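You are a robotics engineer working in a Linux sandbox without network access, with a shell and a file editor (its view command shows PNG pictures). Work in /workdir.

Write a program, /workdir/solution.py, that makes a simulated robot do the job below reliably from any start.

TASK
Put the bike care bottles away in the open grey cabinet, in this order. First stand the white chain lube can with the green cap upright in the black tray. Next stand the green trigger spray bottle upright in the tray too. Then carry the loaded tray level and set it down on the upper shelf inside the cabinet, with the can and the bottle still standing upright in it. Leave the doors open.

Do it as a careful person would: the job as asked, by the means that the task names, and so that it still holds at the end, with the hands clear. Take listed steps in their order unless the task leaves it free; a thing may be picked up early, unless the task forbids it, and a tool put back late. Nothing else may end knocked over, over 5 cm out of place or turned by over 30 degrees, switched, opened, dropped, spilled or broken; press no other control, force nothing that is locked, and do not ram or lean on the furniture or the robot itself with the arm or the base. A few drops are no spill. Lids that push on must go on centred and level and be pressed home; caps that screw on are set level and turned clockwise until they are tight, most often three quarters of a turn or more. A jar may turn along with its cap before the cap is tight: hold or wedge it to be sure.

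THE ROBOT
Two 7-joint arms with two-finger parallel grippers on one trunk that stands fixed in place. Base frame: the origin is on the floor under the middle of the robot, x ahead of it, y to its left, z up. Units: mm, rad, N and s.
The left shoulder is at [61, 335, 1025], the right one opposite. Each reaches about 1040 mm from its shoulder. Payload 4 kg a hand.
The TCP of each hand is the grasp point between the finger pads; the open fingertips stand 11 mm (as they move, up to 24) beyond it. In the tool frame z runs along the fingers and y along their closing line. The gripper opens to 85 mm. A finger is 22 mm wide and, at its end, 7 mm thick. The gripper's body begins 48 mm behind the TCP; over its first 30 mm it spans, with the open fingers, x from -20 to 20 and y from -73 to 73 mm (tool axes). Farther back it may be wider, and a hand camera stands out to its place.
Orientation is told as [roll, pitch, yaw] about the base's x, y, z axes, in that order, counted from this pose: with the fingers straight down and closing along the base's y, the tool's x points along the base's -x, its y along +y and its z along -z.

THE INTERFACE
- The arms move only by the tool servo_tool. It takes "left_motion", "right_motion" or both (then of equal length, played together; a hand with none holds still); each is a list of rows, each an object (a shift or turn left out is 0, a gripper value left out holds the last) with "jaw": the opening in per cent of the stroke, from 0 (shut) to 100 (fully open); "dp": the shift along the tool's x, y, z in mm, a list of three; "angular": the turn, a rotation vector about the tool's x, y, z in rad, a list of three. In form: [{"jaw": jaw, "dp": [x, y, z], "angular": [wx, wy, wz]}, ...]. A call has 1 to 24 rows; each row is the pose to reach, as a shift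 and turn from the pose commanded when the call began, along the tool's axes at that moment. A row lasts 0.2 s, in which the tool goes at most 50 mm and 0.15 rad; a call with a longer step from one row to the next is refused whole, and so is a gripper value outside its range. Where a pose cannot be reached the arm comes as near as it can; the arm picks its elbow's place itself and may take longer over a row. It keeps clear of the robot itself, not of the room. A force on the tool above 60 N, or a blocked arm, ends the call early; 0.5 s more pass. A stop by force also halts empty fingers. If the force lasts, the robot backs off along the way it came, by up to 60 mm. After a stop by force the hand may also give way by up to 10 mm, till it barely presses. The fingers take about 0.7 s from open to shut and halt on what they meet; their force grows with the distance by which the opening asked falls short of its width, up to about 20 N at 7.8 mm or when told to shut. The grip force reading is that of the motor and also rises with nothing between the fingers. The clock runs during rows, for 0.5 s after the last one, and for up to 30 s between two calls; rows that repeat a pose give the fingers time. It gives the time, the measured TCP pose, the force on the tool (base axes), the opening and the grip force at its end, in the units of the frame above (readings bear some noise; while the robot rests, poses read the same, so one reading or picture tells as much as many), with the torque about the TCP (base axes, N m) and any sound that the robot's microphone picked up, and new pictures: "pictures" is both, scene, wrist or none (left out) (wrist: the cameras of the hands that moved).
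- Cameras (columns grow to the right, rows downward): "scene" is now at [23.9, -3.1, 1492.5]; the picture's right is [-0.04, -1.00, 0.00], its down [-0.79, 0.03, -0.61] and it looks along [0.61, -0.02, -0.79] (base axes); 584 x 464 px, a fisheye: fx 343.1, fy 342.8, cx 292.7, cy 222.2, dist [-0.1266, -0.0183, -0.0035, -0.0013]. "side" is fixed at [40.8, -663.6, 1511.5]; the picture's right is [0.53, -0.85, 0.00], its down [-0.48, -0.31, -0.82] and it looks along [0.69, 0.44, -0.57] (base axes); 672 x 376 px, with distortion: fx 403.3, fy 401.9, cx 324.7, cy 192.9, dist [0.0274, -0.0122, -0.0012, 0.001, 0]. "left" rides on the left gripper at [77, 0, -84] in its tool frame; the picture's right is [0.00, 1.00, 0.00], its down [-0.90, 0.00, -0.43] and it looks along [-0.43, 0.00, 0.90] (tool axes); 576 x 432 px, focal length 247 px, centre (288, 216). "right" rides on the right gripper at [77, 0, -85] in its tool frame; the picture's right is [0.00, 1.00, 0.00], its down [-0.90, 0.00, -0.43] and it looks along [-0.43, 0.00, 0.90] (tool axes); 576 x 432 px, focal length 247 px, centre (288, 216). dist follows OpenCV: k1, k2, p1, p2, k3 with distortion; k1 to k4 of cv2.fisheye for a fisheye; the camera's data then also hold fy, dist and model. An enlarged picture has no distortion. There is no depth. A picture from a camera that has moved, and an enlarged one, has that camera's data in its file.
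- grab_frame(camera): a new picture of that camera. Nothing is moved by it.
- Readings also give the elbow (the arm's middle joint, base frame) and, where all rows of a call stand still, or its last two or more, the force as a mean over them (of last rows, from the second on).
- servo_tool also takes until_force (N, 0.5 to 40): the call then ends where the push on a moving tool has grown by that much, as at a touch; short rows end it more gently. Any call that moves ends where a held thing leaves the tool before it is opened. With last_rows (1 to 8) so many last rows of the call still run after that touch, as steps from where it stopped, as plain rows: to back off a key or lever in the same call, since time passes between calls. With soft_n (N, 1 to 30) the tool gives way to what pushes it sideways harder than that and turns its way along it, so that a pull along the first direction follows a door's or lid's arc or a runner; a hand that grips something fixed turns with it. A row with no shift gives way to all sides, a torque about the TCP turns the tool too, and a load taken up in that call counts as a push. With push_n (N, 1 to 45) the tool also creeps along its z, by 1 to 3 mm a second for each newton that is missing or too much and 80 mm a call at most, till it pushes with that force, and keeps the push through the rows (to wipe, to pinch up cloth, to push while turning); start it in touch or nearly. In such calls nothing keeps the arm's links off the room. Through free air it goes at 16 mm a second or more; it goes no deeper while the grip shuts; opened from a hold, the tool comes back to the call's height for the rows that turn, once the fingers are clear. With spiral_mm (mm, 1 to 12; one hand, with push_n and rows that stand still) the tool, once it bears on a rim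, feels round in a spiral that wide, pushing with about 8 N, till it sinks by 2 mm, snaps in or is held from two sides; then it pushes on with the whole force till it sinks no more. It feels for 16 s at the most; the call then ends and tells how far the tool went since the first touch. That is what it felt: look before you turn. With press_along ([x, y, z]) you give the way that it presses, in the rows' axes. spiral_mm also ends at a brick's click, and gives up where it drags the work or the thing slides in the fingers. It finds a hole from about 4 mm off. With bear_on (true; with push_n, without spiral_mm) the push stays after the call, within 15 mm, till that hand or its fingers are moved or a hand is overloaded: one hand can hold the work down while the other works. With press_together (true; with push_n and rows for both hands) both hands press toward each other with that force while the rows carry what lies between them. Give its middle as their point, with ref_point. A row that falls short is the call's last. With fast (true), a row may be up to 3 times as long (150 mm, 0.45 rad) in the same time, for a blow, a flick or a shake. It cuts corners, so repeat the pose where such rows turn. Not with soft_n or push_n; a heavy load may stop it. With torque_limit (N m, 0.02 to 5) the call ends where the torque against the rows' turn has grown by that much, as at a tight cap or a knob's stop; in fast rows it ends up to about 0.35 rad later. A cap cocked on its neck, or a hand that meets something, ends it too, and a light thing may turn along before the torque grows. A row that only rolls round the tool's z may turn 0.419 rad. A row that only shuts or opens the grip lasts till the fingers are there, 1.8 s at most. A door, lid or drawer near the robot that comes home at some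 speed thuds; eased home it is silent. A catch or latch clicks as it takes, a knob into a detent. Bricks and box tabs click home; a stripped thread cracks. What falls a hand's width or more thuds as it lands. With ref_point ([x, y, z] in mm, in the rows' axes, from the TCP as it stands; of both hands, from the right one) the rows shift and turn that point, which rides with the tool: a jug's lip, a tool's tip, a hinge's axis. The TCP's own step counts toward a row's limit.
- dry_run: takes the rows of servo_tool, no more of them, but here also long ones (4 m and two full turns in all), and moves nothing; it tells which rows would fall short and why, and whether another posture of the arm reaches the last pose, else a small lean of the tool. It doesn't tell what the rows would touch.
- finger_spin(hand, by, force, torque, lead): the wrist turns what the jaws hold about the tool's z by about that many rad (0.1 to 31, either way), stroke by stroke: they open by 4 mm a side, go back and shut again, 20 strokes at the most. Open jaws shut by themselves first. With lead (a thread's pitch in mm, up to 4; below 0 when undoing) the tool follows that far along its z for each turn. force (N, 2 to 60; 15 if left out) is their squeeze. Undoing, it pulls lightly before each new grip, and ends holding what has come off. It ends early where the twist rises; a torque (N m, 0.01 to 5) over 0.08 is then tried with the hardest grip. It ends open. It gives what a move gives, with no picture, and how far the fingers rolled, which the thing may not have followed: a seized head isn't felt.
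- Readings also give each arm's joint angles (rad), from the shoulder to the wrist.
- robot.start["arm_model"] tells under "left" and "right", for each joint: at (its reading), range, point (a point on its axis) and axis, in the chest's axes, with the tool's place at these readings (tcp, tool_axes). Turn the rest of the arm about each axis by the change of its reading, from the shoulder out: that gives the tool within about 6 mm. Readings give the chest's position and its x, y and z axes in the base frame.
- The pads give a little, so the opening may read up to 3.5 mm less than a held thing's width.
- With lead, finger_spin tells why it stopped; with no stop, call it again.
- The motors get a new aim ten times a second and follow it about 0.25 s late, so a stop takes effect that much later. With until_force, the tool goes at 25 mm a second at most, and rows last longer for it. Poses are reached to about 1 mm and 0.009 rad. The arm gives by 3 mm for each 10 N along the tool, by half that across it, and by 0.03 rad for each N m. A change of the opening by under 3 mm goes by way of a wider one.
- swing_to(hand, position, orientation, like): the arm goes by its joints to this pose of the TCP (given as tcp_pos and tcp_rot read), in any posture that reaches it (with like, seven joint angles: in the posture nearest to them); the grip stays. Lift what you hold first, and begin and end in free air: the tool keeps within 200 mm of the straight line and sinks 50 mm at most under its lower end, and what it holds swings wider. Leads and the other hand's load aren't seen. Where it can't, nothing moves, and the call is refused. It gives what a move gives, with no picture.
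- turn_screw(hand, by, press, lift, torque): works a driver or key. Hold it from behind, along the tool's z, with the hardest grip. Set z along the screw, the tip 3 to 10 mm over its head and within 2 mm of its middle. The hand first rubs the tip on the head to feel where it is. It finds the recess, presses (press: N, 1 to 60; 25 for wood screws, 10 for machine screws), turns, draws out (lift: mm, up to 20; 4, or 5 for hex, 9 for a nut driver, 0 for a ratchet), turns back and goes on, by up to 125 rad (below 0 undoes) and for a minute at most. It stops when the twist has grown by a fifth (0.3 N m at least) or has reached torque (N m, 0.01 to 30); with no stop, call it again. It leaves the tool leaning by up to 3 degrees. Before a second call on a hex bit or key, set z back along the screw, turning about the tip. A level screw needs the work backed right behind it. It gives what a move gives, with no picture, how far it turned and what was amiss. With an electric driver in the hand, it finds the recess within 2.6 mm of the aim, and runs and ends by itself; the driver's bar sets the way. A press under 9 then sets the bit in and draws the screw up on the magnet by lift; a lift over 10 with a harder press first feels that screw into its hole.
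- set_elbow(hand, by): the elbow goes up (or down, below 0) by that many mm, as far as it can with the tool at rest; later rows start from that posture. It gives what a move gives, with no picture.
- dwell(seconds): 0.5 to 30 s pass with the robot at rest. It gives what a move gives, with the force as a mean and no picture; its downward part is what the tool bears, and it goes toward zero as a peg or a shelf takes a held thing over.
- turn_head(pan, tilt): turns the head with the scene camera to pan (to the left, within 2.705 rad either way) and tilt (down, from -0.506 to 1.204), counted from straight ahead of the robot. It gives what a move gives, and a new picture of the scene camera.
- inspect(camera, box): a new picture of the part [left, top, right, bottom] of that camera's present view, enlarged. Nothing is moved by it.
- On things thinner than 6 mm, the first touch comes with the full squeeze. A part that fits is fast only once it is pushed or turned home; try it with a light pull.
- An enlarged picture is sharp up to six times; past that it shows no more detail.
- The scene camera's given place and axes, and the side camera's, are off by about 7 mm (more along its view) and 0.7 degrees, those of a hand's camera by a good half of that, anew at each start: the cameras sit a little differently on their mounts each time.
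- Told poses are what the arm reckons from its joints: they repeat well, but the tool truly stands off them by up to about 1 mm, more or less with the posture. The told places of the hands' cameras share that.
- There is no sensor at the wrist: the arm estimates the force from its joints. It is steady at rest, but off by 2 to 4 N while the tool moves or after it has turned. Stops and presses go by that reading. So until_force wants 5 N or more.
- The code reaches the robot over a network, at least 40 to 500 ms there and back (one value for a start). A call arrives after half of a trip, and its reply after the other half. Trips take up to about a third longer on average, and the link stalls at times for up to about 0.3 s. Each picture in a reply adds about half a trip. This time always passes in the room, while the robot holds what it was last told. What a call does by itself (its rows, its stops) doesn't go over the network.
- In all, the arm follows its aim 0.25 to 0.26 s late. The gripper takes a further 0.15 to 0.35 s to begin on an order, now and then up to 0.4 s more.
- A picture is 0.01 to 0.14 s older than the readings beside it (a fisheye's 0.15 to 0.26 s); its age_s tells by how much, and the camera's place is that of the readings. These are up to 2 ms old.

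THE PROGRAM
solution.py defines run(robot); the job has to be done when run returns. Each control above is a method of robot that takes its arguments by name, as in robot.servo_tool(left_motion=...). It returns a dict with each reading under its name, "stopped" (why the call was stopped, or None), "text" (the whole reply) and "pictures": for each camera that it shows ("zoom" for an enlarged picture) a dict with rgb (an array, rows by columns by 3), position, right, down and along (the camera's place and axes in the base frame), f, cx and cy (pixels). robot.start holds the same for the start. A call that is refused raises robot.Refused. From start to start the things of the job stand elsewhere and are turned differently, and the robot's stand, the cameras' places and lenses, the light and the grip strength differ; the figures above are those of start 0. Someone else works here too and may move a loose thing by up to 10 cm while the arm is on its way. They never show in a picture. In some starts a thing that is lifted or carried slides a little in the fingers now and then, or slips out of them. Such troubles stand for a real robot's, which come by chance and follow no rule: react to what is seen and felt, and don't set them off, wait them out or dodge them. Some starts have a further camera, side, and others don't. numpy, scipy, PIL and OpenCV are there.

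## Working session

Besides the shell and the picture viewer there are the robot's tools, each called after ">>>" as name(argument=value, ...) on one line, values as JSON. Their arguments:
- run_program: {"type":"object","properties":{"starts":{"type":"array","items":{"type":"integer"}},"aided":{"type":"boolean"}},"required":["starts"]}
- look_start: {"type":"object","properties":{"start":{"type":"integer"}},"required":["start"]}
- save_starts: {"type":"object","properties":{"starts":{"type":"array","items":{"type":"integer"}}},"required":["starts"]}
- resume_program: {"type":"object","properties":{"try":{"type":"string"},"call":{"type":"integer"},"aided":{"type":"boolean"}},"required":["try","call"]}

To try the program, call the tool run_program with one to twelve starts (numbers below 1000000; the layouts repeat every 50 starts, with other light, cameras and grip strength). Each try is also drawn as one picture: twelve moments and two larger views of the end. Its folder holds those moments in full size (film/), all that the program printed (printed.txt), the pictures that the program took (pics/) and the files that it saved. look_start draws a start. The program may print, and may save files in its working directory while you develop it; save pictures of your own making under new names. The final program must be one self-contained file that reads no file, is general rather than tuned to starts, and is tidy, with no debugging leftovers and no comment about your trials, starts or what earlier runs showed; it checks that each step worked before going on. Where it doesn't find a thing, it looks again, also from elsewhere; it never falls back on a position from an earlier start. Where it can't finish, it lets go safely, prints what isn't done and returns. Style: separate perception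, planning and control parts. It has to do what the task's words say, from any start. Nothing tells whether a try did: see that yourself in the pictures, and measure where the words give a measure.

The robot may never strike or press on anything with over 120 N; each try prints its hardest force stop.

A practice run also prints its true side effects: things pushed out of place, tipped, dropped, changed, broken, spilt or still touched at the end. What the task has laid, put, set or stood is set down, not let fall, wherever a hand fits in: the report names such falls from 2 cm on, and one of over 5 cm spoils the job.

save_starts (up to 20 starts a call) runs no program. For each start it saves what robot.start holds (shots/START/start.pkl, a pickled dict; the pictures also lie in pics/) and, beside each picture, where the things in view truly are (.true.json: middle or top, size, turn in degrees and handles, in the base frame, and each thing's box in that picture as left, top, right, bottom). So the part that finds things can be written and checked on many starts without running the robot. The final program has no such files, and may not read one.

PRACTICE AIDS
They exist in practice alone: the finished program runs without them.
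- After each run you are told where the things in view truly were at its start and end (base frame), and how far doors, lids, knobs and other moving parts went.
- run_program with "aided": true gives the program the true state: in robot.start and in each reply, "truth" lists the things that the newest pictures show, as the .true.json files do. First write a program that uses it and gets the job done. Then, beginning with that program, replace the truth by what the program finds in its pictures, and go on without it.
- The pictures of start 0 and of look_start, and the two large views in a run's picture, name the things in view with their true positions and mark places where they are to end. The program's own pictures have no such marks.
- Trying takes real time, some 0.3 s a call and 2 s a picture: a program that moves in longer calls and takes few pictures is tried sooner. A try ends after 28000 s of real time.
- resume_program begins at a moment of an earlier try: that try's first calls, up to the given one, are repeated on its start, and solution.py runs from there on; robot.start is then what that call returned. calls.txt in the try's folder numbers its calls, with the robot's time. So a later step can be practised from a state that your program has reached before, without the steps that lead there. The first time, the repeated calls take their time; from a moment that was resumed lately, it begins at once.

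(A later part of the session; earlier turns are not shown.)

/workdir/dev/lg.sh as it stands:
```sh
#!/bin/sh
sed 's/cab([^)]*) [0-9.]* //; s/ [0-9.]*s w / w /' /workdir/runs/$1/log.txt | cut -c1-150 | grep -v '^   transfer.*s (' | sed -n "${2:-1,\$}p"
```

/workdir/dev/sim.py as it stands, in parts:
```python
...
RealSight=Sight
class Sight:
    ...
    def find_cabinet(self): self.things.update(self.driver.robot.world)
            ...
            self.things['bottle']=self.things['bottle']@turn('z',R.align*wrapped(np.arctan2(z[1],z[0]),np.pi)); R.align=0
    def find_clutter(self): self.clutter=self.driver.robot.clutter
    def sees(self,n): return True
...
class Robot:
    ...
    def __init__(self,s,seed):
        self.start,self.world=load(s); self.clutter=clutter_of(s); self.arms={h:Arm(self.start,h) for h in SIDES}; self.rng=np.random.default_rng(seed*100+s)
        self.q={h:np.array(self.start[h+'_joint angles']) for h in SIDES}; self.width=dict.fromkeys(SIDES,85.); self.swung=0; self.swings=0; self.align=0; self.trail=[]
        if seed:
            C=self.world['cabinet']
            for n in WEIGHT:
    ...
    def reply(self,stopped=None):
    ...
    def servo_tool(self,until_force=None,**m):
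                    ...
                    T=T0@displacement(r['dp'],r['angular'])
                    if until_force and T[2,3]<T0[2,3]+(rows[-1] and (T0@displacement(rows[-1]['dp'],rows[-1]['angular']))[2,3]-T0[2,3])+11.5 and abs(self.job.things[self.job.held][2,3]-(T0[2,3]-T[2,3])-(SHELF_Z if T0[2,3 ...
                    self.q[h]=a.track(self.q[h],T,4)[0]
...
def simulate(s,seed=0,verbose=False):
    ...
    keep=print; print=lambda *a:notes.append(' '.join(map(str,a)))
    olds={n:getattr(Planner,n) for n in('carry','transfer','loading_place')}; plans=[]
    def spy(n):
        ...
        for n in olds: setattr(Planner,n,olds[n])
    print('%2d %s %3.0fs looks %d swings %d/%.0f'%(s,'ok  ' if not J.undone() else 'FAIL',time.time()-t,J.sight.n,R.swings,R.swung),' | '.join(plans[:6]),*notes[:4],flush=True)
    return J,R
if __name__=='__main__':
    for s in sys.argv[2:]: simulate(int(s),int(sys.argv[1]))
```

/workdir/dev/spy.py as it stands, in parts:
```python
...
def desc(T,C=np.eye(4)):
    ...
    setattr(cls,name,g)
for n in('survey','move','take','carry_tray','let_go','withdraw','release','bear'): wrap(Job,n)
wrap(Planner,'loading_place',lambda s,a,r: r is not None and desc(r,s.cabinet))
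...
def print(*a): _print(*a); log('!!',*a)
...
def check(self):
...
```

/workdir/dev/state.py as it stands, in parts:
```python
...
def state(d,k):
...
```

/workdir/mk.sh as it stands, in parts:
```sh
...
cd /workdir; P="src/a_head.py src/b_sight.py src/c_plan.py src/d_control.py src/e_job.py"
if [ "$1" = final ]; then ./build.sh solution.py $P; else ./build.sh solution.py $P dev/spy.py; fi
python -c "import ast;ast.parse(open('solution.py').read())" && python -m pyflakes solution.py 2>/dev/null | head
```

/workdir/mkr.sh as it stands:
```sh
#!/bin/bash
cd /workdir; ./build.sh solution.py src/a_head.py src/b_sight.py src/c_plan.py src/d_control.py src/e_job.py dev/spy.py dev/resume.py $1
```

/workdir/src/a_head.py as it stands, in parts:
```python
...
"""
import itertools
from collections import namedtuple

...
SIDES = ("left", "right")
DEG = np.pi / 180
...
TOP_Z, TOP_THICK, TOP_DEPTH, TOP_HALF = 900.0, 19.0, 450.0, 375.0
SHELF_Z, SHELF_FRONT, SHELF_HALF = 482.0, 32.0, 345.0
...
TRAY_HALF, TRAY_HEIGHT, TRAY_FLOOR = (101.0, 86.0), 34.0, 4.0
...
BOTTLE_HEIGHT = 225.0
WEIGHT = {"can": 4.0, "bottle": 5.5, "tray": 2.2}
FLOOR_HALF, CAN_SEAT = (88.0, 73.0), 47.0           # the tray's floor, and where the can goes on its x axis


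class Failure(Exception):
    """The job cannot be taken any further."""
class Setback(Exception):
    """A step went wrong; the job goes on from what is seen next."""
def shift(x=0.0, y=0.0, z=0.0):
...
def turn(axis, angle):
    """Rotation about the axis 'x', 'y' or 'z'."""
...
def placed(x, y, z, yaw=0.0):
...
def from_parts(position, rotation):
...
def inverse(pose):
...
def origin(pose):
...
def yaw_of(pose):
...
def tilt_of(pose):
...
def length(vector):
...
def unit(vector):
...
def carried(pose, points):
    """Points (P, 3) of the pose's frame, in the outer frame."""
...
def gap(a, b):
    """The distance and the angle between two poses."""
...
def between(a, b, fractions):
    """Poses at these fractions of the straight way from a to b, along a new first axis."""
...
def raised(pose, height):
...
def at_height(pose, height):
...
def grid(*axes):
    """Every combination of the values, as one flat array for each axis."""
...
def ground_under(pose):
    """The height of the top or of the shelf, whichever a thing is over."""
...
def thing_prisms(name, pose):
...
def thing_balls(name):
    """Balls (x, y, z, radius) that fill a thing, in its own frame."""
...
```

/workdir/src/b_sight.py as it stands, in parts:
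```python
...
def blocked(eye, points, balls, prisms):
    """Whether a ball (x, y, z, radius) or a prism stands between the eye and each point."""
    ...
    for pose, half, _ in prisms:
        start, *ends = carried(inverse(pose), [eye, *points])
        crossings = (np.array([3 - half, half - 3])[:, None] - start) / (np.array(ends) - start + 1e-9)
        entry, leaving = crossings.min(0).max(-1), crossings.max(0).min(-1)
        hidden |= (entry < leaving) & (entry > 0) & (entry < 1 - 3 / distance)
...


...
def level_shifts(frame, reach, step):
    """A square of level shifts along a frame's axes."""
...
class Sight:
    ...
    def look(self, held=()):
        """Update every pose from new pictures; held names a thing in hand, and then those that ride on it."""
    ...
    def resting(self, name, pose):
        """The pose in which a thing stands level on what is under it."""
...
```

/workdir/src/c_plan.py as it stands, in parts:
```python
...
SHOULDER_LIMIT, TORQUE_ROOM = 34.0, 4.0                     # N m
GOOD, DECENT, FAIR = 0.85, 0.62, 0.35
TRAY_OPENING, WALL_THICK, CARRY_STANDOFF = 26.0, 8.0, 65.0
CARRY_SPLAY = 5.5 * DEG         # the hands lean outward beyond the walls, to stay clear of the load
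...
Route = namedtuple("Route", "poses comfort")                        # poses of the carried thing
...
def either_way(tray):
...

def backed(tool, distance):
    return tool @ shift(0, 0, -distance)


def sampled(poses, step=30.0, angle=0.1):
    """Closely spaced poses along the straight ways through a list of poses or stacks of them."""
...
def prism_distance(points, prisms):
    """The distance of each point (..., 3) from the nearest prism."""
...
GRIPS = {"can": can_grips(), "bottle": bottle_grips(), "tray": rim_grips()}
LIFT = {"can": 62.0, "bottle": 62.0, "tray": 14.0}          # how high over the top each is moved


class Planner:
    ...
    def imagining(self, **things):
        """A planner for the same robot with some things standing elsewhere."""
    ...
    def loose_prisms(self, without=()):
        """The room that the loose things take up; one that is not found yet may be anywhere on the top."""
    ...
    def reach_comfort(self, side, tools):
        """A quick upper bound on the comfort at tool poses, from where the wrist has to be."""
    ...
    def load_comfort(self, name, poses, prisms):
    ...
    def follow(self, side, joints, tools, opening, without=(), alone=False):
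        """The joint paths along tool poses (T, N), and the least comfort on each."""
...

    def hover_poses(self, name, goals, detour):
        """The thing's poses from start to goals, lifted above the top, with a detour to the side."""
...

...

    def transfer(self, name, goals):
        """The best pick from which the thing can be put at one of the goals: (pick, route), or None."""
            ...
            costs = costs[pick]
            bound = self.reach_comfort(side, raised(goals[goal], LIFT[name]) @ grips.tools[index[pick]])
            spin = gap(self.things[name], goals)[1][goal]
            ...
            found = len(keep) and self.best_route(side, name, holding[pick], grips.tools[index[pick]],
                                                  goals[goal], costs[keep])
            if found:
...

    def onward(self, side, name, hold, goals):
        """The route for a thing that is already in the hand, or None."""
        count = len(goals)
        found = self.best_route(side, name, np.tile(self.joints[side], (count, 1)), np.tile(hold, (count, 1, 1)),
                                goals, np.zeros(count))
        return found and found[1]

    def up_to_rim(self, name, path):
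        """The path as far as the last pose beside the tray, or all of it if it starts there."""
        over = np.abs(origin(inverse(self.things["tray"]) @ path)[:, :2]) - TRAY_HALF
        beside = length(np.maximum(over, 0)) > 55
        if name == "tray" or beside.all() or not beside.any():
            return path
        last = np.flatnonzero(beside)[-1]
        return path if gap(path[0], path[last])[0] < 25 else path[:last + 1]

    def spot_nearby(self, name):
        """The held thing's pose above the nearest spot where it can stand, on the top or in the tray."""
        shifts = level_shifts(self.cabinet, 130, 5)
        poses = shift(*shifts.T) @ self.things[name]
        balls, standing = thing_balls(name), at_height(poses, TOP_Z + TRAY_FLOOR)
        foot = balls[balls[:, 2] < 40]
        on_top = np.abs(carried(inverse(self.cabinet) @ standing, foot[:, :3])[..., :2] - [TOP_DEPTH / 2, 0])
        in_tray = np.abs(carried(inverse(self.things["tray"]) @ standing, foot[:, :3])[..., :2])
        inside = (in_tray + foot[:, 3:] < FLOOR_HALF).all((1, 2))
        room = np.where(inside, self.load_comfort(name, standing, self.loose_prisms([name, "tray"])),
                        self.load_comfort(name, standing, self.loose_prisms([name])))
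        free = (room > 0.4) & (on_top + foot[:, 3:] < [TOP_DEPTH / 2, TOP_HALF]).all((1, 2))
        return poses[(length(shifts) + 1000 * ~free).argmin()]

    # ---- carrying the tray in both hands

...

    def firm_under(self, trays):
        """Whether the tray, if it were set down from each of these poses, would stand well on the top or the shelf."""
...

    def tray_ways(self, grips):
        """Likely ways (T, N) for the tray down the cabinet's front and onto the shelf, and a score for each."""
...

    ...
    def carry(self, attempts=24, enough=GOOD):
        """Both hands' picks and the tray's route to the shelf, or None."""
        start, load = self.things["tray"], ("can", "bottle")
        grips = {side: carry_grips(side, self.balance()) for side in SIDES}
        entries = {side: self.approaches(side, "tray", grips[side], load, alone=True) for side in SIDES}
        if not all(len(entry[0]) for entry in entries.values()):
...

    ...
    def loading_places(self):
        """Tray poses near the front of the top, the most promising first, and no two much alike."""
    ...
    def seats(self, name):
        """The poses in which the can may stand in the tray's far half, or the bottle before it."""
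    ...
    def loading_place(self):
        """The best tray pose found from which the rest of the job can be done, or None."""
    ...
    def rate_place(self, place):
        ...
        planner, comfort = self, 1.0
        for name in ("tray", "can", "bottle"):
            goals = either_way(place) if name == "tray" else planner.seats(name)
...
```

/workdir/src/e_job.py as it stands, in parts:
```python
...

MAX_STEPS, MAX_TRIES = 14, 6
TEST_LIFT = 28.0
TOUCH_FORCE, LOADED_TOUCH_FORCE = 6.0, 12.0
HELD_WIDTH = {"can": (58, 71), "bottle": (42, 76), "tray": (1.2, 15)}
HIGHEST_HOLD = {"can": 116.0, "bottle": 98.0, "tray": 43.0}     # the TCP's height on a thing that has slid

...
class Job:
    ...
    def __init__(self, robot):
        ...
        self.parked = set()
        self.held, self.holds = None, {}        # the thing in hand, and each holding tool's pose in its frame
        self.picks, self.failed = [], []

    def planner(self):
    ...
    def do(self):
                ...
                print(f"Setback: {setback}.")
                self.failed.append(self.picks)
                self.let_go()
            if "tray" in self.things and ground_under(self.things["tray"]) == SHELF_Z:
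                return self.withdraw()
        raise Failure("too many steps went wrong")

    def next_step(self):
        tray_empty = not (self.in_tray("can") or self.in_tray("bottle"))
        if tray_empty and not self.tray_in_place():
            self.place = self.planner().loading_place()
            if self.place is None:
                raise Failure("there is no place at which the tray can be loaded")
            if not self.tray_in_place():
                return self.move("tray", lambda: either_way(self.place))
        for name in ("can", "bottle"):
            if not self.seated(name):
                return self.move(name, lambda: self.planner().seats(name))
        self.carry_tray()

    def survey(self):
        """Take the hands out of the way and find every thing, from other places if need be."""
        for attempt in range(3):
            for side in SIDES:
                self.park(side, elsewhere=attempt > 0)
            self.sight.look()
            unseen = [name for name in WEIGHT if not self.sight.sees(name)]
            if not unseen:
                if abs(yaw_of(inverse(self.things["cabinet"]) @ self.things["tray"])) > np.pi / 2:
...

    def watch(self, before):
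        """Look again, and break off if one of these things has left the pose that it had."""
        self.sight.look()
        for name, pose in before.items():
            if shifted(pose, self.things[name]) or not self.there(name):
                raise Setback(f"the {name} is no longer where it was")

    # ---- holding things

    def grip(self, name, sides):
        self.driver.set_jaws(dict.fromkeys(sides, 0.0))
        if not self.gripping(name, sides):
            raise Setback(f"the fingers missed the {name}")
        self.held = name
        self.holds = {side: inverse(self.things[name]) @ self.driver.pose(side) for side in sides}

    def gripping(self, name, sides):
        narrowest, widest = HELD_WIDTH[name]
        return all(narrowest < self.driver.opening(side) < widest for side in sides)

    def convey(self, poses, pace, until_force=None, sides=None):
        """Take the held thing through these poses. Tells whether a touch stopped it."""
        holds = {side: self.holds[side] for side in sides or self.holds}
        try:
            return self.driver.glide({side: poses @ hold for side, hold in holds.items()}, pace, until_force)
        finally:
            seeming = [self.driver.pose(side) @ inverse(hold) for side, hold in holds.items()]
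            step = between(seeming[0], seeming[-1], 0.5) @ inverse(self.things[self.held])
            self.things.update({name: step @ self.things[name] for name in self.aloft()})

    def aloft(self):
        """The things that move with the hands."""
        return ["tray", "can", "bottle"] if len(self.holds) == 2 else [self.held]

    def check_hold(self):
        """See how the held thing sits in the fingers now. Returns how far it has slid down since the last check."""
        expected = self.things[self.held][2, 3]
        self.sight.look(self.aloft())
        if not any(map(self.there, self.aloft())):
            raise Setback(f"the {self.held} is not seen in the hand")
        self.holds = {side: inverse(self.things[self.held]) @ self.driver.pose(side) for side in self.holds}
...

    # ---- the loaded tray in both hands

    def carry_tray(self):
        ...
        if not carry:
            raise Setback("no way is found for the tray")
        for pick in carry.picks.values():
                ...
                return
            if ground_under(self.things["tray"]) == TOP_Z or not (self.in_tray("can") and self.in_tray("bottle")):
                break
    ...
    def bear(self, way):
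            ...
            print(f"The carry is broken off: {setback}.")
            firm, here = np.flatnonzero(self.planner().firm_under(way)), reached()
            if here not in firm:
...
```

View /workdir/v/o1.png

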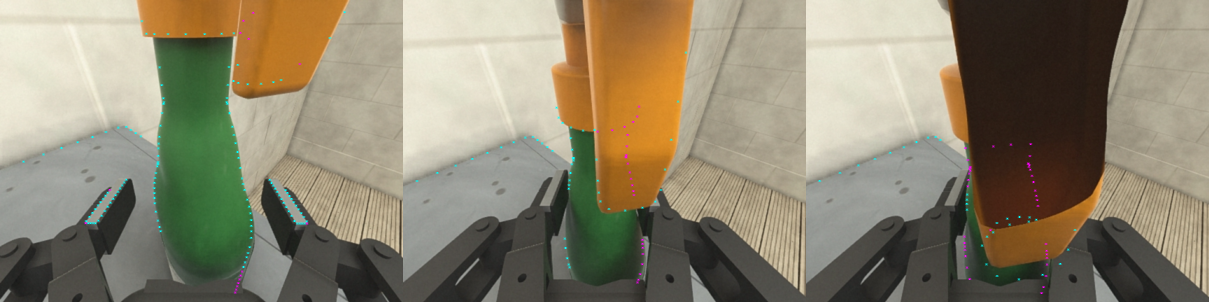

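```bash
cd /workdir && cp -r src dev/src_032 && python - <<'E'
p='src/b_sight.py'; s=open(p).read()
s=s.replace('''        start, *ends = carried(inverse(pose), [eye, *points])
        crossings = (np.array([3 - half, half - 3])[:, None] - start) / (np.array(ends) - start + 1e-9)
''','''        start, ends = carried(inverse(pose), [eye]), carried(inverse(pose), points)
        crossings = (np.array([3 - half, half - 3])[:, None] - start) / (ends - start + 1e-9)
''')
open(p,'w').write(s)

p='src/c_plan.py'; s=open(p).read()
s=s.replace("GOOD, DECENT, FAIR = 0.85, 0.62, 0.35\n","GOOD, DECENT, FAIR, BARE = 0.85, 0.62, 0.35, 0.15\n")
s=s.replace('''LIFT = {"can": 62.0, "bottle": 62.0, "tray": 14.0}          # how high over the top each is moved
''','''# Things are kept low, in case they slip: how high over the top each is moved, and how high it crosses the rim.
LIFT, RIM_LIFT = {"can": 20.0, "bottle": 20.0, "tray": 14.0}, 48.0
RIM_BERTH, STRETCH = 60.0, 170.0
''')
old=s[s.index('    def hover_poses('):s.index('    def transfer(')]
new='''    def rim_distance(self, poses):
        """How far beside the tray each pose is."""
        return length(np.maximum(np.abs(origin(inverse(self.things["tray"]) @ poses)[..., :2]) - TRAY_HALF, 0))

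    def hover_poses(self, name, goals, detour):
        """The lifted thing's poses (T, N) from above its start to above the goals, with a detour to the side."""
        first, last = at_height(self.things[name], TOP_Z), at_height(goals, TOP_Z)
        before = last
        if name == "bottle" and length(origin(first) - origin(last)).min() > 40:    # it comes in toward the can
            away = (origin(goals) - origin(self.things["can"])) * [1, 1, 0]
            before = from_parts(origin(last) + unit(away) * np.clip(105 - length(away), 0, 30)[:, None],
                                last[..., :3, :3])
        sideways = np.cross(unit(origin(before) - origin(first)), [0, 0, 1]) * detour
        middle = shift(*np.moveaxis(sideways, -1, 0)) @ between(first, before, [0.2, 0.8])
        poses = sampled([first, *middle, before, last])
        near = (name != "tray") * np.clip((RIM_BERTH + 30 - self.rim_distance(poses)) / 30, 0, 1)
        return raised(poses, LIFT[name] + near * (RIM_LIFT - LIFT[name]))

    def routes(self, side, name, joints, holds, goals, detour, least):
        """The thing's poses, and the comfort of carrying it from each hold to the goal beside it and letting go."""
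        hover, grips = self.hover_poses(name, goals, detour), GRIPS[name]
        poses = np.array(np.broadcast_arrays(self.things[name], *hover, goals))
        inland = -edge_distance(origin(inverse(self.cabinet) @ hover)).max(0)
        around = self.loose_prisms([name]) + self.fixed[2:5]
        comfort = np.min([self.reach_comfort(side, poses @ holds).min(0), np.maximum(inland / 40, FAIR + 0.05),
                          self.load_comfort(name, hover, around).min(0) + 0.2], 0)
        live = np.flatnonzero(comfort > least)
        if len(live):
            tools = poses[:, live] @ holds[live]
            path, on_way = self.follow(side, joints[live], tools, grips.width, [name])
            way_out = sampled([tools[-1], backed(tools[-1], grips.standoff)])
            _, leaving = self.follow(side, path[-1], way_out, grips.opening, [name])
            comfort[live] = np.minimum(comfort[live], np.minimum(on_way, leaving))
        return poses, comfort

    def best_route(self, side, name, joints, holds, goals, costs, least):
        """The best of the paired holds and goals: (its index, its route, its score), or None."""
        best = None
        costs = costs + 0.04 * gap(self.things[name], goals)[1]
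        for detour in (0, 70, -70, 140, -140, 220, -220):
            poses, comfort = self.routes(side, name, joints, holds, goals, detour, least)
            score = np.where(comfort > least, comfort - costs - abs(detour) / 2000, -np.inf)
            i = score.argmax()
            if comfort[i] > least and (best is None or score[i] > best[2]):
                best = i, Route(poses[:, i], comfort[i]), score[i]
            if best and best[1].comfort > GOOD:
                break
        return best

'''
s=s.replace(old,new)
s=s.replace('''                                                  goals[goal], costs[keep])''','''                                                  goals[goal], costs[keep], FAIR)''')
s=s.replace('''                                goals, np.zeros(count))''','''                                goals, np.zeros(count), BARE)''')
old=s[s.index('    def up_to_rim('):s.index('    # ---- carrying the tray in both hands')]
new='''    def stretches(self, name, path):
        """A path cut into short stretches, one of which ends just before the tray's rim."""
        distance, spin = gap(path[:-1], path[1:])
        gone = np.append(0, np.cumsum(np.maximum(distance, 100 * spin)))
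        rim = gone[(self.rim_distance(path) > RIM_BERTH - 10) & (name != "tray")].max(initial=0)
        marks = [np.linspace(a, b, int((b - a) / STRETCH) + 2)[1:] for a, b in ((0, rim), (rim, gone[-1])) if b > a + 25]
        cuts = np.searchsorted(gone, np.concatenate([[], *marks])[:-1], "right")
        return np.split(path, cuts)

    def spot_nearby(self, name):
        """The held thing's pose, made level, above the nearest spot where it can stand on the top or in the tray."""
        pose, shifts = self.things[name], level_shifts(self.cabinet, 130, 5)
        poses = shift(*shifts.T) @ placed(*origin(pose), yaw_of(pose))
        balls, standing = thing_balls(name), at_height(poses, TOP_Z + TRAY_FLOOR)
        foot = balls[balls[:, 2] < 40]
        on_top = edge_distance(carried(inverse(self.cabinet) @ standing, foot[:, :3])) + foot[:, 3] < 0
        in_tray = np.abs(carried(inverse(self.things["tray"]) @ standing, foot[:, :3])[..., :2])
        inside = (in_tray + foot[:, 3:] < FLOOR_HALF).all((1, 2))
        room = np.where(inside, self.load_comfort(name, standing, self.loose_prisms([name, "tray"])),
                        self.load_comfort(name, standing, self.loose_prisms([name])))
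        return poses[(length(shifts) + 1000 * ~((room > 0.4) & on_top.all(1))).argmin()]

'''
s=s.replace(old,new)
s=s.replace('''def backed(tool, distance):''','''def edge_distance(points):
    """How far beyond the edge of the top each point of the cabinet's frame lies; below 0 over the top."""
    return (np.abs(points[..., :2] - [TOP_DEPTH / 2, 0]) - [TOP_DEPTH / 2, TOP_HALF]).max(-1)


def backed(tool, distance):''')
s=s.replace("bound = self.reach_comfort(side, raised(goals[goal], LIFT[name]) @ grips.tools[index[pick]])","bound = self.reach_comfort(side, raised(goals[goal], LIFT[name]) @ grips.tools[index[pick]])")
open(p,'w').write(s)

p='src/e_job.py'; s=open(p).read()
s=s.replace('''MAX_STEPS, MAX_TRIES = 14, 6
TEST_LIFT = 28.0
''','''MAX_STEPS, MAX_TRIES = 24, 6
''')
s=s.replace('''HIGHEST_HOLD = {"can": 116.0, "bottle": 98.0, "tray": 43.0}''','''HIGHEST_HOLD = {"can": 112.0, "bottle": 91.0, "tray": 43.0}''')
s=s.replace('''        self.held, self.holds = None, {}        # the thing in hand, and each holding tool's pose in its frame
''','''        self.held, self.holds = None, {}        # the thing in hand, and each holding tool's pose in its frame
        self.ajar = {}                  # the openings that the hands had before they gripped it
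''')
s=s.replace('''                self.failed.append(self.picks)
                self.let_go()
''','''                self.failed.append(self.picks)
                if self.held:
                    self.let_go()
                self.sight.look()
''')
old=s[s.index('    def watch(self, before):'):s.index('    # ---- the loaded tray in both hands')]
new='''    def watch(self, before):
        """Look again, and break off if one of these things has left the pose that it had."""
        self.sight.look()
        for name in self.moved(before):
            raise Setback(f"the {name} is no longer where it was")

    def moved(self, before):
        return [name for name, pose in before.items() if shifted(pose, self.things[name]) or not self.there(name)]

    # ---- holding things

    def grip(self, name, sides):
        self.ajar = {side: self.driver.opening(side) for side in sides}
        self.driver.set_jaws(dict.fromkeys(sides, 0.0))
        if not self.gripping(name, sides):
            self.open_hands()
            raise Setback(f"the fingers missed the {name}")
        self.held = name
        self.holds = {side: inverse(self.things[name]) @ self.driver.pose(side) for side in sides}

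    def open_hands(self):
        self.driver.set_jaws(self.ajar)
        self.held, self.holds = None, {}

    def gripping(self, name, sides):
        """Whether the fingers are as far apart as in a good grip."""
        narrowest, widest = HELD_WIDTH[name]
        return all(narrowest < self.driver.opening(side) < widest for side in sides)

    def laden(self):
        """The holding hands that still have something between their fingers."""
        return [side for side in self.holds if self.driver.opening(side) > EMPTY_WIDTH]

    def aloft(self):
        """The things that move with the hands."""
        return ["tray", "can", "bottle"] if len(self.holds) == 2 else [self.held]

    def stands(self):
        """Whether the held thing is upright on the top, on the shelf or on the tray's floor."""
        pose = self.things[self.held]
        height = pose[2, 3] - self.sight.resting(self.held, pose)[2, 3]
        return abs(height) < 7 and tilt_of(pose) < 8 * DEG and self.planner().firm_under(self.held, pose)

    def convey(self, poses, pace, until_force=None, sides=None):
        """Take the held thing through these poses. Tells whether a touch stopped it."""
        holds = {side: self.holds[side] for side in sides or self.holds}
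        try:
            return self.driver.glide({side: poses @ hold for side, hold in holds.items()}, pace, until_force)
        finally:
            seeming = [self.driver.pose(side) @ inverse(hold) for side, hold in holds.items()]
            step = between(seeming[0], seeming[-1], 0.5) @ inverse(self.things[self.held])
            self.things.update({name: step @ self.things[name] for name in self.aloft()})

    def check_hold(self):
        """See how the held thing sits in the fingers now. Returns how far it has slid down since the last check."""
        expected = {name: self.things[name] for name in self.aloft()}
        self.sight.look(self.aloft())
        if not any(map(self.there, self.aloft())):
            self.things.update(expected)
            raise Setback(f"the {self.held} is not seen in the hand")
        self.holds = {side: inverse(self.things[self.held]) @ self.driver.pose(side) for side in self.holds}
        return expected[self.held][2, 3] - self.things[self.held][2, 3]

    def touch_down(self):
        """Lower the hands that still hold the thing till it bears. Tells whether they may be opened."""
        pose, sides = self.things[self.held], self.laden()
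        lowest = at_height(pose, min(pose[2, 3], ground_under(pose)) - 14)
        force = LOADED_TOUCH_FORCE if len(self.holds) == 2 else TOUCH_FORCE
        return not sides or self.convey(lowest[None], CREEP, force, sides)

    def take(self, name, picks, grips, lift):
        """Close in on a thing, grip it and lift it a little, once more if it slides in the fingers."""
        sides, tools = [pick.side for pick in picks], {pick.side: self.things[name] @ pick.grip for pick in picks}
        self.driver.glide({side: backed(tool, grips.standoff * np.array([1, 0.5])) for side, tool in tools.items()},
                          GENTLE)
        self.watch({name: self.things[name]})
        for _ in range(MAX_TRIES):
            self.driver.glide({pick.side: [from_parts(origin(self.things[name] @ pick.grip), tools[pick.side][:3, :3])]
                               for pick in picks}, GENTLE)
            self.watch({name: self.things[name]})
            self.grip(name, sides)
            self.convey(raised(self.things[name], lift)[None], GENTLE)
            if self.check_hold() < (5 if name == "tray" else 9) and self.gripping(name, sides):
                return
            print(f"The {name} slid in the fingers; gripping it again.")
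            self.let_go()
            self.sight.look()
        raise Setback(f"the {name} keeps sliding in the fingers")

    def release(self, grips):
        sides = list(self.holds)
        self.open_hands()
        self.driver.glide({side: [backed(self.driver.pose(side), grips.standoff)] for side in sides}, GENTLE)

    def let_go(self):
        """Stand whatever is still in the fingers on the nearest free spot, and open the hands."""
        for _ in range(MAX_TRIES):
            with contextlib.suppress(Setback):
                self.check_hold()
            if self.stands() or not self.laden():
                return self.open_hands()
            with contextlib.suppress(Setback):
                if len(self.holds) == 1:
                    self.convey(self.planner().spot_nearby(self.held)[None], GENTLE)
                if self.planner().firm_under(self.held, self.things[self.held]):
                    self.touch_down()
        raise Failure(f"the {self.held} cannot be set down")

    # ---- one thing in one hand

    def move(self, name, goals):
        """Pick a thing up and stand it at one of the poses that goals() gives."""
        plan = self.planner().transfer(name, goals())
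        if not plan:
            raise Setback(f"no grip is found by which to move the {name}")
        pick, grips = plan[0], GRIPS[name]
        self.travel(pick, grips.opening)
        self.take(name, [pick], grips, LIFT[name])
        for _ in range(MAX_TRIES):
            if self.bring(name, pick.side, goals()):
                self.touch_down()
                self.check_hold()
                if self.stands():
                    return self.release(grips)
        raise Setback(f"the {name} does not come to stand")

    def bring(self, name, side, goals):
        """Take the held thing toward a goal, checking the hold on the way. Tells whether it is above one."""
        route = self.planner().onward(side, name, self.holds[side], goals)
        if not route:
            raise Setback(f"there is no way on with the {name}")
        distance, spin = gap(self.things[name], route.poses[-2])
        if distance < 2.5 and spin < 2.5 * DEG:
            return True
        before = {other: self.things[other] for other in WEIGHT if other != name}
        for stretch in self.planner().stretches(name, route.poses[1:-1]):
            self.convey(stretch, GENTLE)
            self.check_hold()
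            if origin(self.holds[side])[2] > HIGHEST_HOLD[name] or not self.gripping(name, [side]):
                if length((origin(self.things[name]) - origin(route.poses[-1]))[:2]) < 8:
                    return True
                raise Setback(f"the {name} is slipping out of the fingers")
            if self.moved(before):
                break
        return False

'''
s=s.replace(old,new)
s=s.replace('''HELD_WIDTH = {"can": (58, 71), "bottle": (42, 76), "tray": (1.2, 15)}''','''EMPTY_WIDTH = 1.2
HELD_WIDTH = {"can": (58, 71), "bottle": (42, 76), "tray": (EMPTY_WIDTH, 15)}''')
s=s.replace("self.planner().firm_under(way)",'self.planner().firm_under("tray", way)')
open(p,'w').write(s)
p='src/c_plan.py'; s=open(p).read()
old=s[s.index('    def firm_under('):s.index('    def tray_ways(')]
new='''    def firm_under(self, name, poses):
        """Whether a thing, if it were set down from each of these poses, would stand on the top or the shelf."""
        x, _, z = origin(inverse(self.cabinet) @ poses).T
        return x > np.where(z > TOP_Z - 100, 0, SHELF_FRONT) + (60 if name == "tray" else 20)

'''
s=s.replace(old,new)
open(p,'w').write(s)
p='src/a_head.py'; s=open(p).read()
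s=s.replace("import itertools\n","import contextlib\nimport itertools\n")
open(p,'w').write(s)
E
export OMP_NUM_THREADS=1 OPENBLAS_NUM_THREADS=1; time python dev/sim.py 0 13 14 11
```

```text
Traceback (most recent call last):
  File "/workdir/dev/sim.py", line 77, in <module>
    for s in sys.argv[2:]: simulate(int(s),int(sys.argv[1]))
                           ~~~~~~~~^^^^^^^^^^^^^^^^^^^^^^^^^
  File "/workdir/dev/sim.py", line 69, in simulate
    try: J.do()
         ~~~~^^
  File "src/e_job.py", line 83, in do
    self.next_step()
    ~~~~~~~~~~~~~~^^
  File "src/e_job.py", line 101, in next_step
    return self.move("tray", lambda: either_way(self.place))
           ~~~~~~~~~^^^^^^^^^^^^^^^^^^^^^^^^^^^^^^^^^^^^^^^^
  File "src/e_job.py", line 276, in move
    if self.stands():
       ~~~~~~~~~~~^^
  File "src/e_job.py", line 194, in stands
    height = pose[2, 3] - self.sight.resting(self.held, pose)[2, 3]
                          ^^^^^^^^^^^^^^^^^^
AttributeError: 'Sight' object has no attribute 'resting'

real	0m7.615s
user	0m7.165s
sys	0m0.265s
```

```bash
cd /workdir && python - <<'E'
p='dev/sim.py'; s=open(p).read()
s=s.replace('''    def find_clutter(self): self.clutter''','''        if R.mover and self.n>=R.mover[0] and R.mover[1] not in held and not(len(held)>1):
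            n=R.mover[1]; T=self.things; J=R.job; C=T['cabinet']
            group=[n]+[m for m in('can','bottle') if n=='tray' and m not in held and J.in_tray(m)]
            if T[n][2,3]>800 and (n=='tray' or not J.in_tray(n)):
                balls=[self.driver.arms[h].balls(self.driver.joints(h),85.) for h in SIDES]
                for _ in range(100):
                    a=R.rng.uniform(0,7); S=shift(*R.rng.uniform(55,95)*np.array([np.cos(a),np.sin(a)])); b=thing_balls(n); p=carried(S@T[n],b[:,:3])
                    if (edge_distance(carried(inverse(C),p))+b[:,3]<-5).all() and (prism_distance(p,[x for m in WEIGHT if m not in group for x in thing_prisms(m,T[m])])-b[:,3]).min()>20 and all((prism_distance(c,[x for m in group for x in thing_prisms(m,S@T[m])])-r).min()>10 for c,r in balls):
                        for m in group: T[m]=S@T[m]
                        R.moved='moved '+'+'.join(group); R.mover=None; break
    resting=RealSight.resting
    def find_clutter(self): self.clutter''')
s=s.replace('''self.align=0; self.trail=[]
''','''self.align=0; self.trail=[]; self.moved=''
        self.mover=(self.rng.integers(3,34),self.rng.choice(['tray','tray','can','bottle'])) if seed>=10 else None
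''')
s=s.replace("        if seed:\n","        if seed%10:\n")
s=s.replace("' | '.join(plans[:6]),*notes[:4]","' | '.join(plans[:6]),R.moved,*[n.replace('Setback: ','')[:38] for n in notes[:4]]")
open(p,'w').write(s)
E
export OMP_NUM_THREADS=1 OPENBLAS_NUM_THREADS=1; (timeout 570 python dev/sim.py 0 $(seq 0 2 49) > /tmp/a.txt 2>&1 &  timeout 570 python dev/sim.py 0 $(seq 1 2 49) > /tmp/b.txt 2>&1; wait); sort -n /tmp/a.txt /tmp/b.txt | sed 's/swings [0-9/]* //; s/([^)]*)//; s/looks //' | cut -c1-150
```

```text
 0 FAIL   9s 21 can l 1.00  the can does not come to stand. STOP the can cannot be set down
 1 FAIL   6s 29 tray l 1.00 | can l 1.00  the can does not come to stand. STOP the can cannot be set down
 2 FAIL  11s 31 tray l 1.00 | can l 1.00  the can does not come to stand. STOP the can cannot be set down
 3 FAIL  14s 30 tray r 1.00 | can l 1.00  the can does not come to stand. STOP the can cannot be set down
 4 FAIL   4s 21 can l 1.00  the can does not come to stand. STOP the can cannot be set down
 5 FAIL  11s 31 tray r 1.00 | can l 1.00  the can does not come to stand. STOP the can cannot be set down
 6 FAIL   7s 30 tray r 1.00 | can l 1.00  the can does not come to stand. STOP the can cannot be set down
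 7 FAIL   5s 30 tray r 1.00 | can l 1.00  the can does not come to stand. STOP the can cannot be set down
 8 FAIL  55s 30 tray r 1.00 | can r 1.00  the can does not come to stand. STOP the can cannot be set down
 9 FAIL  17s 21 can l 0.85  the can does not come to stand. STOP the can cannot be set down
10 FAIL  62s 30 tray l 1.00 | can l 1.00  the can does not come to stand. STOP the can cannot be set down
11 FAIL   8s 30 tray r 1.00 | can l 1.00  the can does not come to stand. STOP the can cannot be set down
12 FAIL   7s 31 tray l 0.58 | can l 1.00  the can does not come to stand. STOP the can cannot be set down
13 FAIL   9s 30 tray r 1.00 | can l 1.00  the can does not come to stand. STOP the can cannot be set down
14 FAIL   9s 31 tray r 1.00 | can l 1.00  the can does not come to stand. STOP the can cannot be set down
15 FAIL  15s 2   STOP there is no place at which the tr
16 FAIL  64s 30 tray l 1.00 | can l 1.00  the can does not come to stand. STOP the can cannot be set down
17 FAIL   6s 22 can l 1.00  the can does not come to stand. STOP the can cannot be set down
18 FAIL  11s 32 tray r 0.84 | can l 1.00  the can does not come to stand. STOP the can cannot be set down
19 FAIL   4s 31 tray r 1.00 | can l 1.00  the can does not come to stand. STOP the can cannot be set down
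20 FAIL  13s 29 tray r 1.00 | can r 1.00  the can does not come to stand. STOP the can cannot be set down
21 FAIL   4s 29 tray l 1.00 | can l 1.00  the can does not come to stand. STOP the can cannot be set down
22 FAIL  13s 30 tray r 1.00 | can l 1.00  the can does not come to stand. STOP the can cannot be set down
23 FAIL  63s 30 tray r 1.00 | can l 1.00  the can does not come to stand. STOP the can cannot be set down
24 FAIL   5s 30 tray r 1.00 | can l 1.00  the can does not come to stand. STOP the can cannot be set down
25 FAIL   8s 21 can l 1.00  the can does not come to stand. STOP the can cannot be set down
26 FAIL   5s 31 tray r 1.00 | can l 1.00  the can does not come to stand. STOP the can cannot be set down
27 FAIL   9s 31 tray r 1.00 | can r 1.00  the can does not come to stand. STOP the can cannot be set down
28 FAIL  12s 30 tray r 1.00 | can l 1.00  the can does not come to stand. STOP the can cannot be set down
29 FAIL   8s 30 tray l 1.00 | can l 1.00  the can does not come to stand. STOP the can cannot be set down
30 FAIL  14s 30 tray r 1.00 | can l 1.00  the can does not come to stand. STOP the can cannot be set down
31 FAIL  12s 26 tray l 1.00 | can r 1.00  there is no way on with the can. STOP the can cannot be set down
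32 FAIL  33s 30 tray r 1.00 | can l 1.00  the can does not come to stand. STOP the can cannot be set down
33 FAIL   6s 30 tray r 1.00 | can l 1.00  the can does not come to stand. STOP the can cannot be set down
34 FAIL   8s 31 tray r 1.00 | can l 1.00  the can does not come to stand. STOP the can cannot be set down
35 FAIL  15s 31 tray r 1.00 | can l 0.93  the can does not come to stand. STOP the can cannot be set down
36 FAIL   8s 22 can l 1.00  the can does not come to stand. STOP the can cannot be set down
37 FAIL  54s 31 tray r 1.00 | can l 1.00  the can does not come to stand. STOP the can cannot be set down
38 FAIL  27s 32 tray r 1.00 | can l 1.00  the can does not come to stand. STOP the can cannot be set down
39 FAIL   9s 30 tray l 1.00 | can l 1.00  the can does not come to stand. STOP the can cannot be set down
40 FAIL   4s 21 can l 1.00  the can does not come to stand. STOP the can cannot be set down
41 FAIL  10s 30 tray l 1.00 | can l 1.00  the can does not come to stand. STOP the can cannot be set down
42 FAIL   6s 21 can l 1.00  the can does not come to stand. STOP the can cannot be set down
43 FAIL   5s 30 tray r 1.00 | can l 1.00  the can does not come to stand. STOP the can cannot be set down
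44 FAIL  18s 30 tray r 1.00 | can l 1.00  the can does not come to stand. STOP the can cannot be set down
45 FAIL   4s 21 can l 1.00  the can does not come to stand. STOP the can cannot be set down
46 FAIL   6s 31 tray r 0.66 | can l 1.00  the can does not come to stand. STOP the can cannot be set down
47 FAIL   3s 21 can l 1.00  the can does not come to stand. STOP the can cannot be set down
48 FAIL  62s 31 tray r 1.00 | can l 1.00  the can does not come to stand. STOP the can cannot be set down
49 FAIL   3s 22 can r 0.95  the can does not come to stand. STOP the can cannot be set down
```

```bash
cd /workdir && sed -i 's/return abs(height) < 7 and tilt_of/return height < 7 and tilt_of/' src/e_job.py && sed -i 's/SHELF_Z if T0\[2,3\]<800 else TOP_Z+2))<8/SHELF_Z if T0[2,3]<800 else TOP_Z+2))<8/' dev/sim.py && cat > dev/all.sh <<'E'
#!/bin/bash
# all.sh SEED: offline sim of all layouts into /tmp/simSEED.txt
export OMP_NUM_THREADS=1 OPENBLAS_NUM_THREADS=1; cd /workdir
python dev/sim.py $1 $(seq 0 2 49) > /tmp/a$1.txt 2>&1 &
python dev/sim.py $1 $(seq 1 2 49) > /tmp/b$1.txt 2>&1; wait
sort -n /tmp/a$1.txt /tmp/b$1.txt | sed 's/swings [0-9/]* //; s/([^)]*)//g; s/looks //' > /tmp/sim$1.txt
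echo "seed $1: ok $(grep -c ' ok ' /tmp/sim$1.txt); low carry: $(grep -c 'carry 0.[34]' /tmp/sim$1.txt)"
grep -E 'FAIL|no way|no grip|no clear|Error|line ' /tmp/sim$1.txt | cut -c1-230
E
chmod +x dev/all.sh; dev/all.sh 0
```

```text
Still running in the background as job /tmp/bash_jobs.1000/c2efff1ddcfb (pid 6683).
```

```bash
cd /workdir && cat /tmp/bash_jobs.1000/c2efff1ddcfb/stdout; export OMP_NUM_THREADS=1 OPENBLAS_NUM_THREADS=1; cat > /tmp/l15.py <<'E'
import sys; sys.argv=['x']
exec(open('/workdir/dev/sim.py').read().split("if __name__")[0])
R=Robot(15,0); J=R.job=Job(R); J.driver.readings.update(R.reply()); J.sight.find_cabinet(); J.survey(); P=J.planner()
print(desc(P.cabinet,np.eye(4)),[desc(P.things[n],P.cabinet) for n in WEIGHT],[origin(inverse(P.cabinet)@shift(*P.arms[s].shoulder)).round() for s in SIDES], [(origin(inverse(P.cabinet)@p).round(),h.round()) for p,h,r in P.clutter])
for place in itertools.islice(P.loading_places(),14):
    Q=P; out=[]
    for n in('tray','can','bottle'):
        g=either_way(place) if n=='tray' else Q.seats(n); pl=Q.transfer(n,g); out.append(pl and '%s %.2f'%(pl[0].side[0],pl[1].comfort)); Q=Q.imagining(**{n:g[0]})
    c=Q.carry(12); print(desc(place,P.cabinet),out,c and c.route.comfort)
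E
python /tmp/l15.py
```

```text
seed 0: ok 48; low carry: 0
 5 ok    15s 55 tray r 1.00 | can l 1.00 | bottle r 0.89 | bottle r 0.45 | carry 0.87   there is no way on with the bottle.
 7 ok    17s 77 tray r 1.00 | can l 1.00 | bottle r 0.89 | bottle r 0.89 | bottle r 0.89 | bottle r 0.89  there is no way on with the bottle. there is no way on with the bottle. there is no way on with the bottle.
13 FAIL  14s 72 tray r 1.00 | can l 1.00 | bottle r 0.64 | bottle - | bottle - | bottle -  there is no way on with the bottle. no grip is found by which to move the  no grip is found by which to move the  no grip is found by which
15 FAIL  13s 2   STOP there is no place at which the tr
(260.0 -430.0 0.0 -45.0) ['(202.2 297.0 900.0 45.0)', '(241.0 -290.7 900.0 155.0)', '(145.7 120.2 900.0 78.0)'] [array([-679.,  396., 1025.]), array([-212.,  -71., 1025.])] [(array([ 343., -112.,  547.]), array([106.,  52.,  65.])), (array([346.,  50., 547.]), array([104.,  64.,  65.]))]
(125.0 60.0 900.0 30.0) ['r 1.00', 'l 1.00', 'r 0.79'] None
(105.0 60.0 900.0 45.0) ['r 1.00', 'l 1.00', 'r 0.89'] None
(105.0 120.0 900.0 45.0) ['r 1.00', 'l 1.00', 'r 0.89'] None
(105.0 0.0 900.0 30.0) ['r 1.00', 'l 1.00', 'r 0.89'] None
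(125.0 120.0 900.0 30.0) ['r 1.00', 'l 1.00', None] None
(145.0 80.0 900.0 15.0) ['r 1.00', 'r 1.00', 'r 0.51'] None
(105.0 -20.0 900.0 15.0) ['r 1.00', 'r 1.00', None] None
```

```bash
cd /workdir && python - <<'E'
p='src/c_plan.py'; s=open(p).read()
old=s[s.index('    def onward('):s.index('    def stretches(')]
new='''    def onward(self, side, name, hold, goals):
        """The route for a thing that is already in the hand, if need be to a goal turned a little; or None."""
        for yaws in ([0], [-7, 7], [-14, 14]):
            ends = np.concatenate([goals @ turn("z", yaw * DEG) for yaw in yaws])
            found = self.best_route(side, name, np.tile(self.joints[side], (len(ends), 1)),
                                    np.tile(hold, (len(ends), 1, 1)), ends, np.zeros(len(ends)), BARE)
            if found:
                return found[1]
        return None

    def stopover(self, name, goals=None):
        """A free spot on the top to which the thing can be moved, and from there on to a goal; or None."""
        x, y, yaw = grid(np.arange(70, 321, 50), np.arange(-300, 301, 50), np.arange(0, 360, 30) * DEG)
        spots = self.cabinet @ placed(x, y, TOP_Z, yaw)
        spots = spots[prism_distance(origin(spots), self.loose_prisms([name])) > 90]
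        for _ in range(12):
            plan = self.transfer(name, spots)
            if not plan:
                break
            spot = plan[1].poses[-1]
            further = plan if goals is None else self.imagining(**{name: spot}).transfer(name, goals)
            if further and further[1].comfort > DECENT:
                return spot
            distance, spin = gap(spot, spots)
            spots = spots[distance + 100 * spin > 110]
        return None

'''
s=s.replace(old,new)
open(p,'w').write(s)
p='src/e_job.py'; s=open(p).read()
old=s[s.index('    def next_step(self):'):s.index('    def survey(self):')]
new='''    def next_step(self):
        loaded = [name for name in LOAD if self.in_tray(name)]
        if loaded and self.place is None:
            return self.set_aside(loaded[-1])
        if not loaded and not self.tray_in_place():
            self.place = self.planner().loading_place()
            if self.place is None:
                raise Failure("there is no place at which the tray can be loaded")
            if not self.tray_in_place():
                return self.move("tray", lambda: either_way(self.place))
        for name in LOAD:
            if not self.seated(name):
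                return self.move(name, lambda: self.planner().seats(name))
        self.carry_tray()

    def give_up_place(self, reason):
        """Have the tray emptied and loaded somewhere else."""
        self.place = None
        raise Setback(reason)

'''
s=s.replace(old,new)
old=s[s.index('        plan = self.planner().transfer(name, goals())'):s.index('        pick, grips = plan[0], GRIPS[name]')]
new='''        plan = self.planner().transfer(name, goals())
        if not plan:
            return self.set_aside(name, goals())
'''
s=s.replace(old,new)
s=s.replace('''    def bring(self, name, side, goals):''','''    def set_aside(self, name, goals=None):
        """Stand a thing on a free spot; with goals, on one from which they can be reached."""
        spot = self.planner().stopover(name, goals)
        if spot is None:
            self.give_up_place(f"no grip is found by which to move the {name}")
        self.move(name, lambda: spot[None])

    def bring(self, name, side, goals):''')
s=s.replace('''            raise Setback("no way is found for the tray")''','''            self.give_up_place("no way is found for the tray")''')
s=s.replace('''        return ["tray", "can", "bottle"] if len''','''        return ["tray", *LOAD] if len''')
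s=s.replace('''not (self.in_tray("can") and self.in_tray("bottle")):''','''not all(map(self.in_tray, LOAD)):''')
open(p,'w').write(s)
p='src/a_head.py'; s=open(p).read()
s=s.replace('''WEIGHT = {"can": 4.0, "bottle": 5.5, "tray": 2.2}
''','''WEIGHT = {"can": 4.0, "bottle": 5.5, "tray": 2.2}
LOAD = ("can", "bottle")                              # what goes into the tray, in this order
''')
open(p,'w').write(s)
p='src/c_plan.py'; s=open(p).read()
s=s.replace('''        start, load = self.things["tray"], ("can", "bottle")
''','''        start = self.things["tray"]
''').replace('grips[side], load, alone=True)','grips[side], LOAD, alone=True)').replace('for name in ("tray", "can", "bottle"):','for name in ("tray", *LOAD):')
open(p,'w').write(s)
E
export OMP_NUM_THREADS=1 OPENBLAS_NUM_THREADS=1; cat > /tmp/o2.py <<'E'
exec(open('/workdir/dev/state.py').read())
J,r=state('032_start113',35); P=J.planner(); t=time.time(); s=P.stopover('bottle',P.seats('bottle')); print(s is not None and desc(s,P.cabinet),time.time()-t)
J,r=state('032_start114',47); P=J.planner()
for n in ('bottle','can'):
    t=time.time(); s=P.stopover(n); print(s is not None and desc(s,P.cabinet),time.time()-t); P=P.imagining(**{n:s})
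E
python /tmp/o2.py; python dev/sim.py 0 5 7 13 | cut -c1-250
```

```text
(170.0 -200.0 900.0 -150.0) 0.7241113185882568
(70.0 200.0 900.0 180.0) 0.5280356407165527
(170.0 -200.0 900.0 0.0) 0.6285538673400879
 5 ok    19s looks 45 swings 33/27 tray r 1.00 | can l 1.00 | bottle r 0.89 | carry 0.86 (146.4 20.0 482.0 -10.0) 
 7 ok    15s looks 46 swings 34/25 tray r 1.00 | can l 1.00 | bottle r 0.89 | carry 0.79 (133.0 20.0 482.0 0.0) 
13 ok    17s looks 45 swings 35/27 tray r 1.00 | can l 1.00 | bottle r 0.64 | carry 0.86 (133.0 125.0 482.0 0.0) 
```

```bash
cd /workdir && python - <<'E'
p='src/c_plan.py'; s=open(p).read()
s=s.replace('''        """A free spot on the top to which the thing can be moved, and from there on to a goal; or None."""''','''        """A transfer to a free spot on the top, with goals to one from which they can be reached; or None."""''')
s=s.replace('''            if further and further[1].comfort > DECENT:
                return spot
''','''            if further and further[1].comfort > DECENT:
                return plan
''')
s=s.replace('''                if not plan:
                    return 0.0
                comfort = min(comfort, plan[1].comfort)
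''','''                if not plan and name == "tray":
                    return 0.0
                comfort = min(comfort, plan[1].comfort if plan else FAIR + 0.01)      # it would take a stopover
''')
open(p,'w').write(s)
p='src/e_job.py'; s=open(p).read()
old=s[s.index('    def move(self, name, goals):'):s.index('    def bring(')]
new='''    def move(self, name, goals):
        """Stand a thing at one of the poses that goals() gives, or else on a spot from which that can be done."""
        plan = self.planner().transfer(name, goals())
        if plan:
            self.pick_and_place(name, plan[0], goals)
        else:
            self.set_aside(name, goals())

    def set_aside(self, name, goals=None):
        plan = self.planner().stopover(name, goals)
        if not plan:
            self.give_up_place(f"no grip is found by which to move the {name}")
        self.pick_and_place(name, plan[0], lambda: plan[1].poses[-1:])

    def pick_and_place(self, name, pick, goals):
        grips = GRIPS[name]
        self.travel(pick, grips.opening)
        self.take(name, [pick], grips, LIFT[name])
        for _ in range(MAX_TRIES):
            if self.bring(name, pick.side, goals()):
                self.touch_down()
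                self.check_hold()
                if self.stands():
                    return self.release(grips)
        raise Setback(f"the {name} does not come to stand")

'''
s=s.replace(old,new)
open(p,'w').write(s)
p='dev/spy.py'; s=open(p).read()
s=s.replace("'survey','move',","'survey','move','set_aside',")
open(p,'w').write(s)
p='dev/sim.py'; s=open(p).read()
s=s.replace("olds={n:getattr(Planner,n) for n in('carry','transfer','loading_place')}","olds={n:getattr(Planner,n) for n in('carry','transfer','stopover')}")
s=s.replace("            return r\n        return f","            if n=='stopover': plans.append('ASIDE '+a[0]+('' if r else ' -'))\n            return r\n        return f").replace("plans[:6]","plans[:9]")
open(p,'w').write(s)
E
sed -i "s/'FAIL|no way|no grip/'FAIL|ASIDE|no way|no grip/" dev/all.sh; (dev/all.sh 10; dev/all.sh 11) > /tmp/all.txt 2>&1 &
sleep 5; ./mk.sh
```

```text
(no output)
```

```bash
sleep 575; cat /tmp/all.txt
```

```text
(no output)
```

```bash
sleep 570; cat /tmp/all.txt
```

```text
seed 10: ok 49; low carry: 0
13 ok    22s 54 tray r 1.00 | can l 1.00 | bottle - | ASIDE bottle | bottle r 0.89 | carry 0.86  moved bottle
15 FAIL  16s 2   STOP there is no place at which the tr
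```

```bash
sleep 560; cat /tmp/all.txt; wc -l /tmp/a11.txt /tmp/b11.txt
```

```text
seed 10: ok 49; low carry: 0
13 ok    22s 54 tray r 1.00 | can l 1.00 | bottle - | ASIDE bottle | bottle r 0.89 | carry 0.86  moved bottle
15 FAIL  16s 2   STOP there is no place at which the tr
seed 11: ok 49; low carry: 0
 7 ok    28s 56 tray r 1.00 | can l 1.00 | bottle - | ASIDE bottle | bottle l 0.89 | carry 0.73  
 8 ok    72s 56 tray r 1.00 | can l 1.00 | bottle r 0.88 | bottle l 0.89 | carry 0.74  moved tray+can there is no way on with the bottle.
15 FAIL  20s 2   STOP there is no place at which the tr
  25 /tmp/a11.txt
  25 /tmp/b11.txt
  50 total
```

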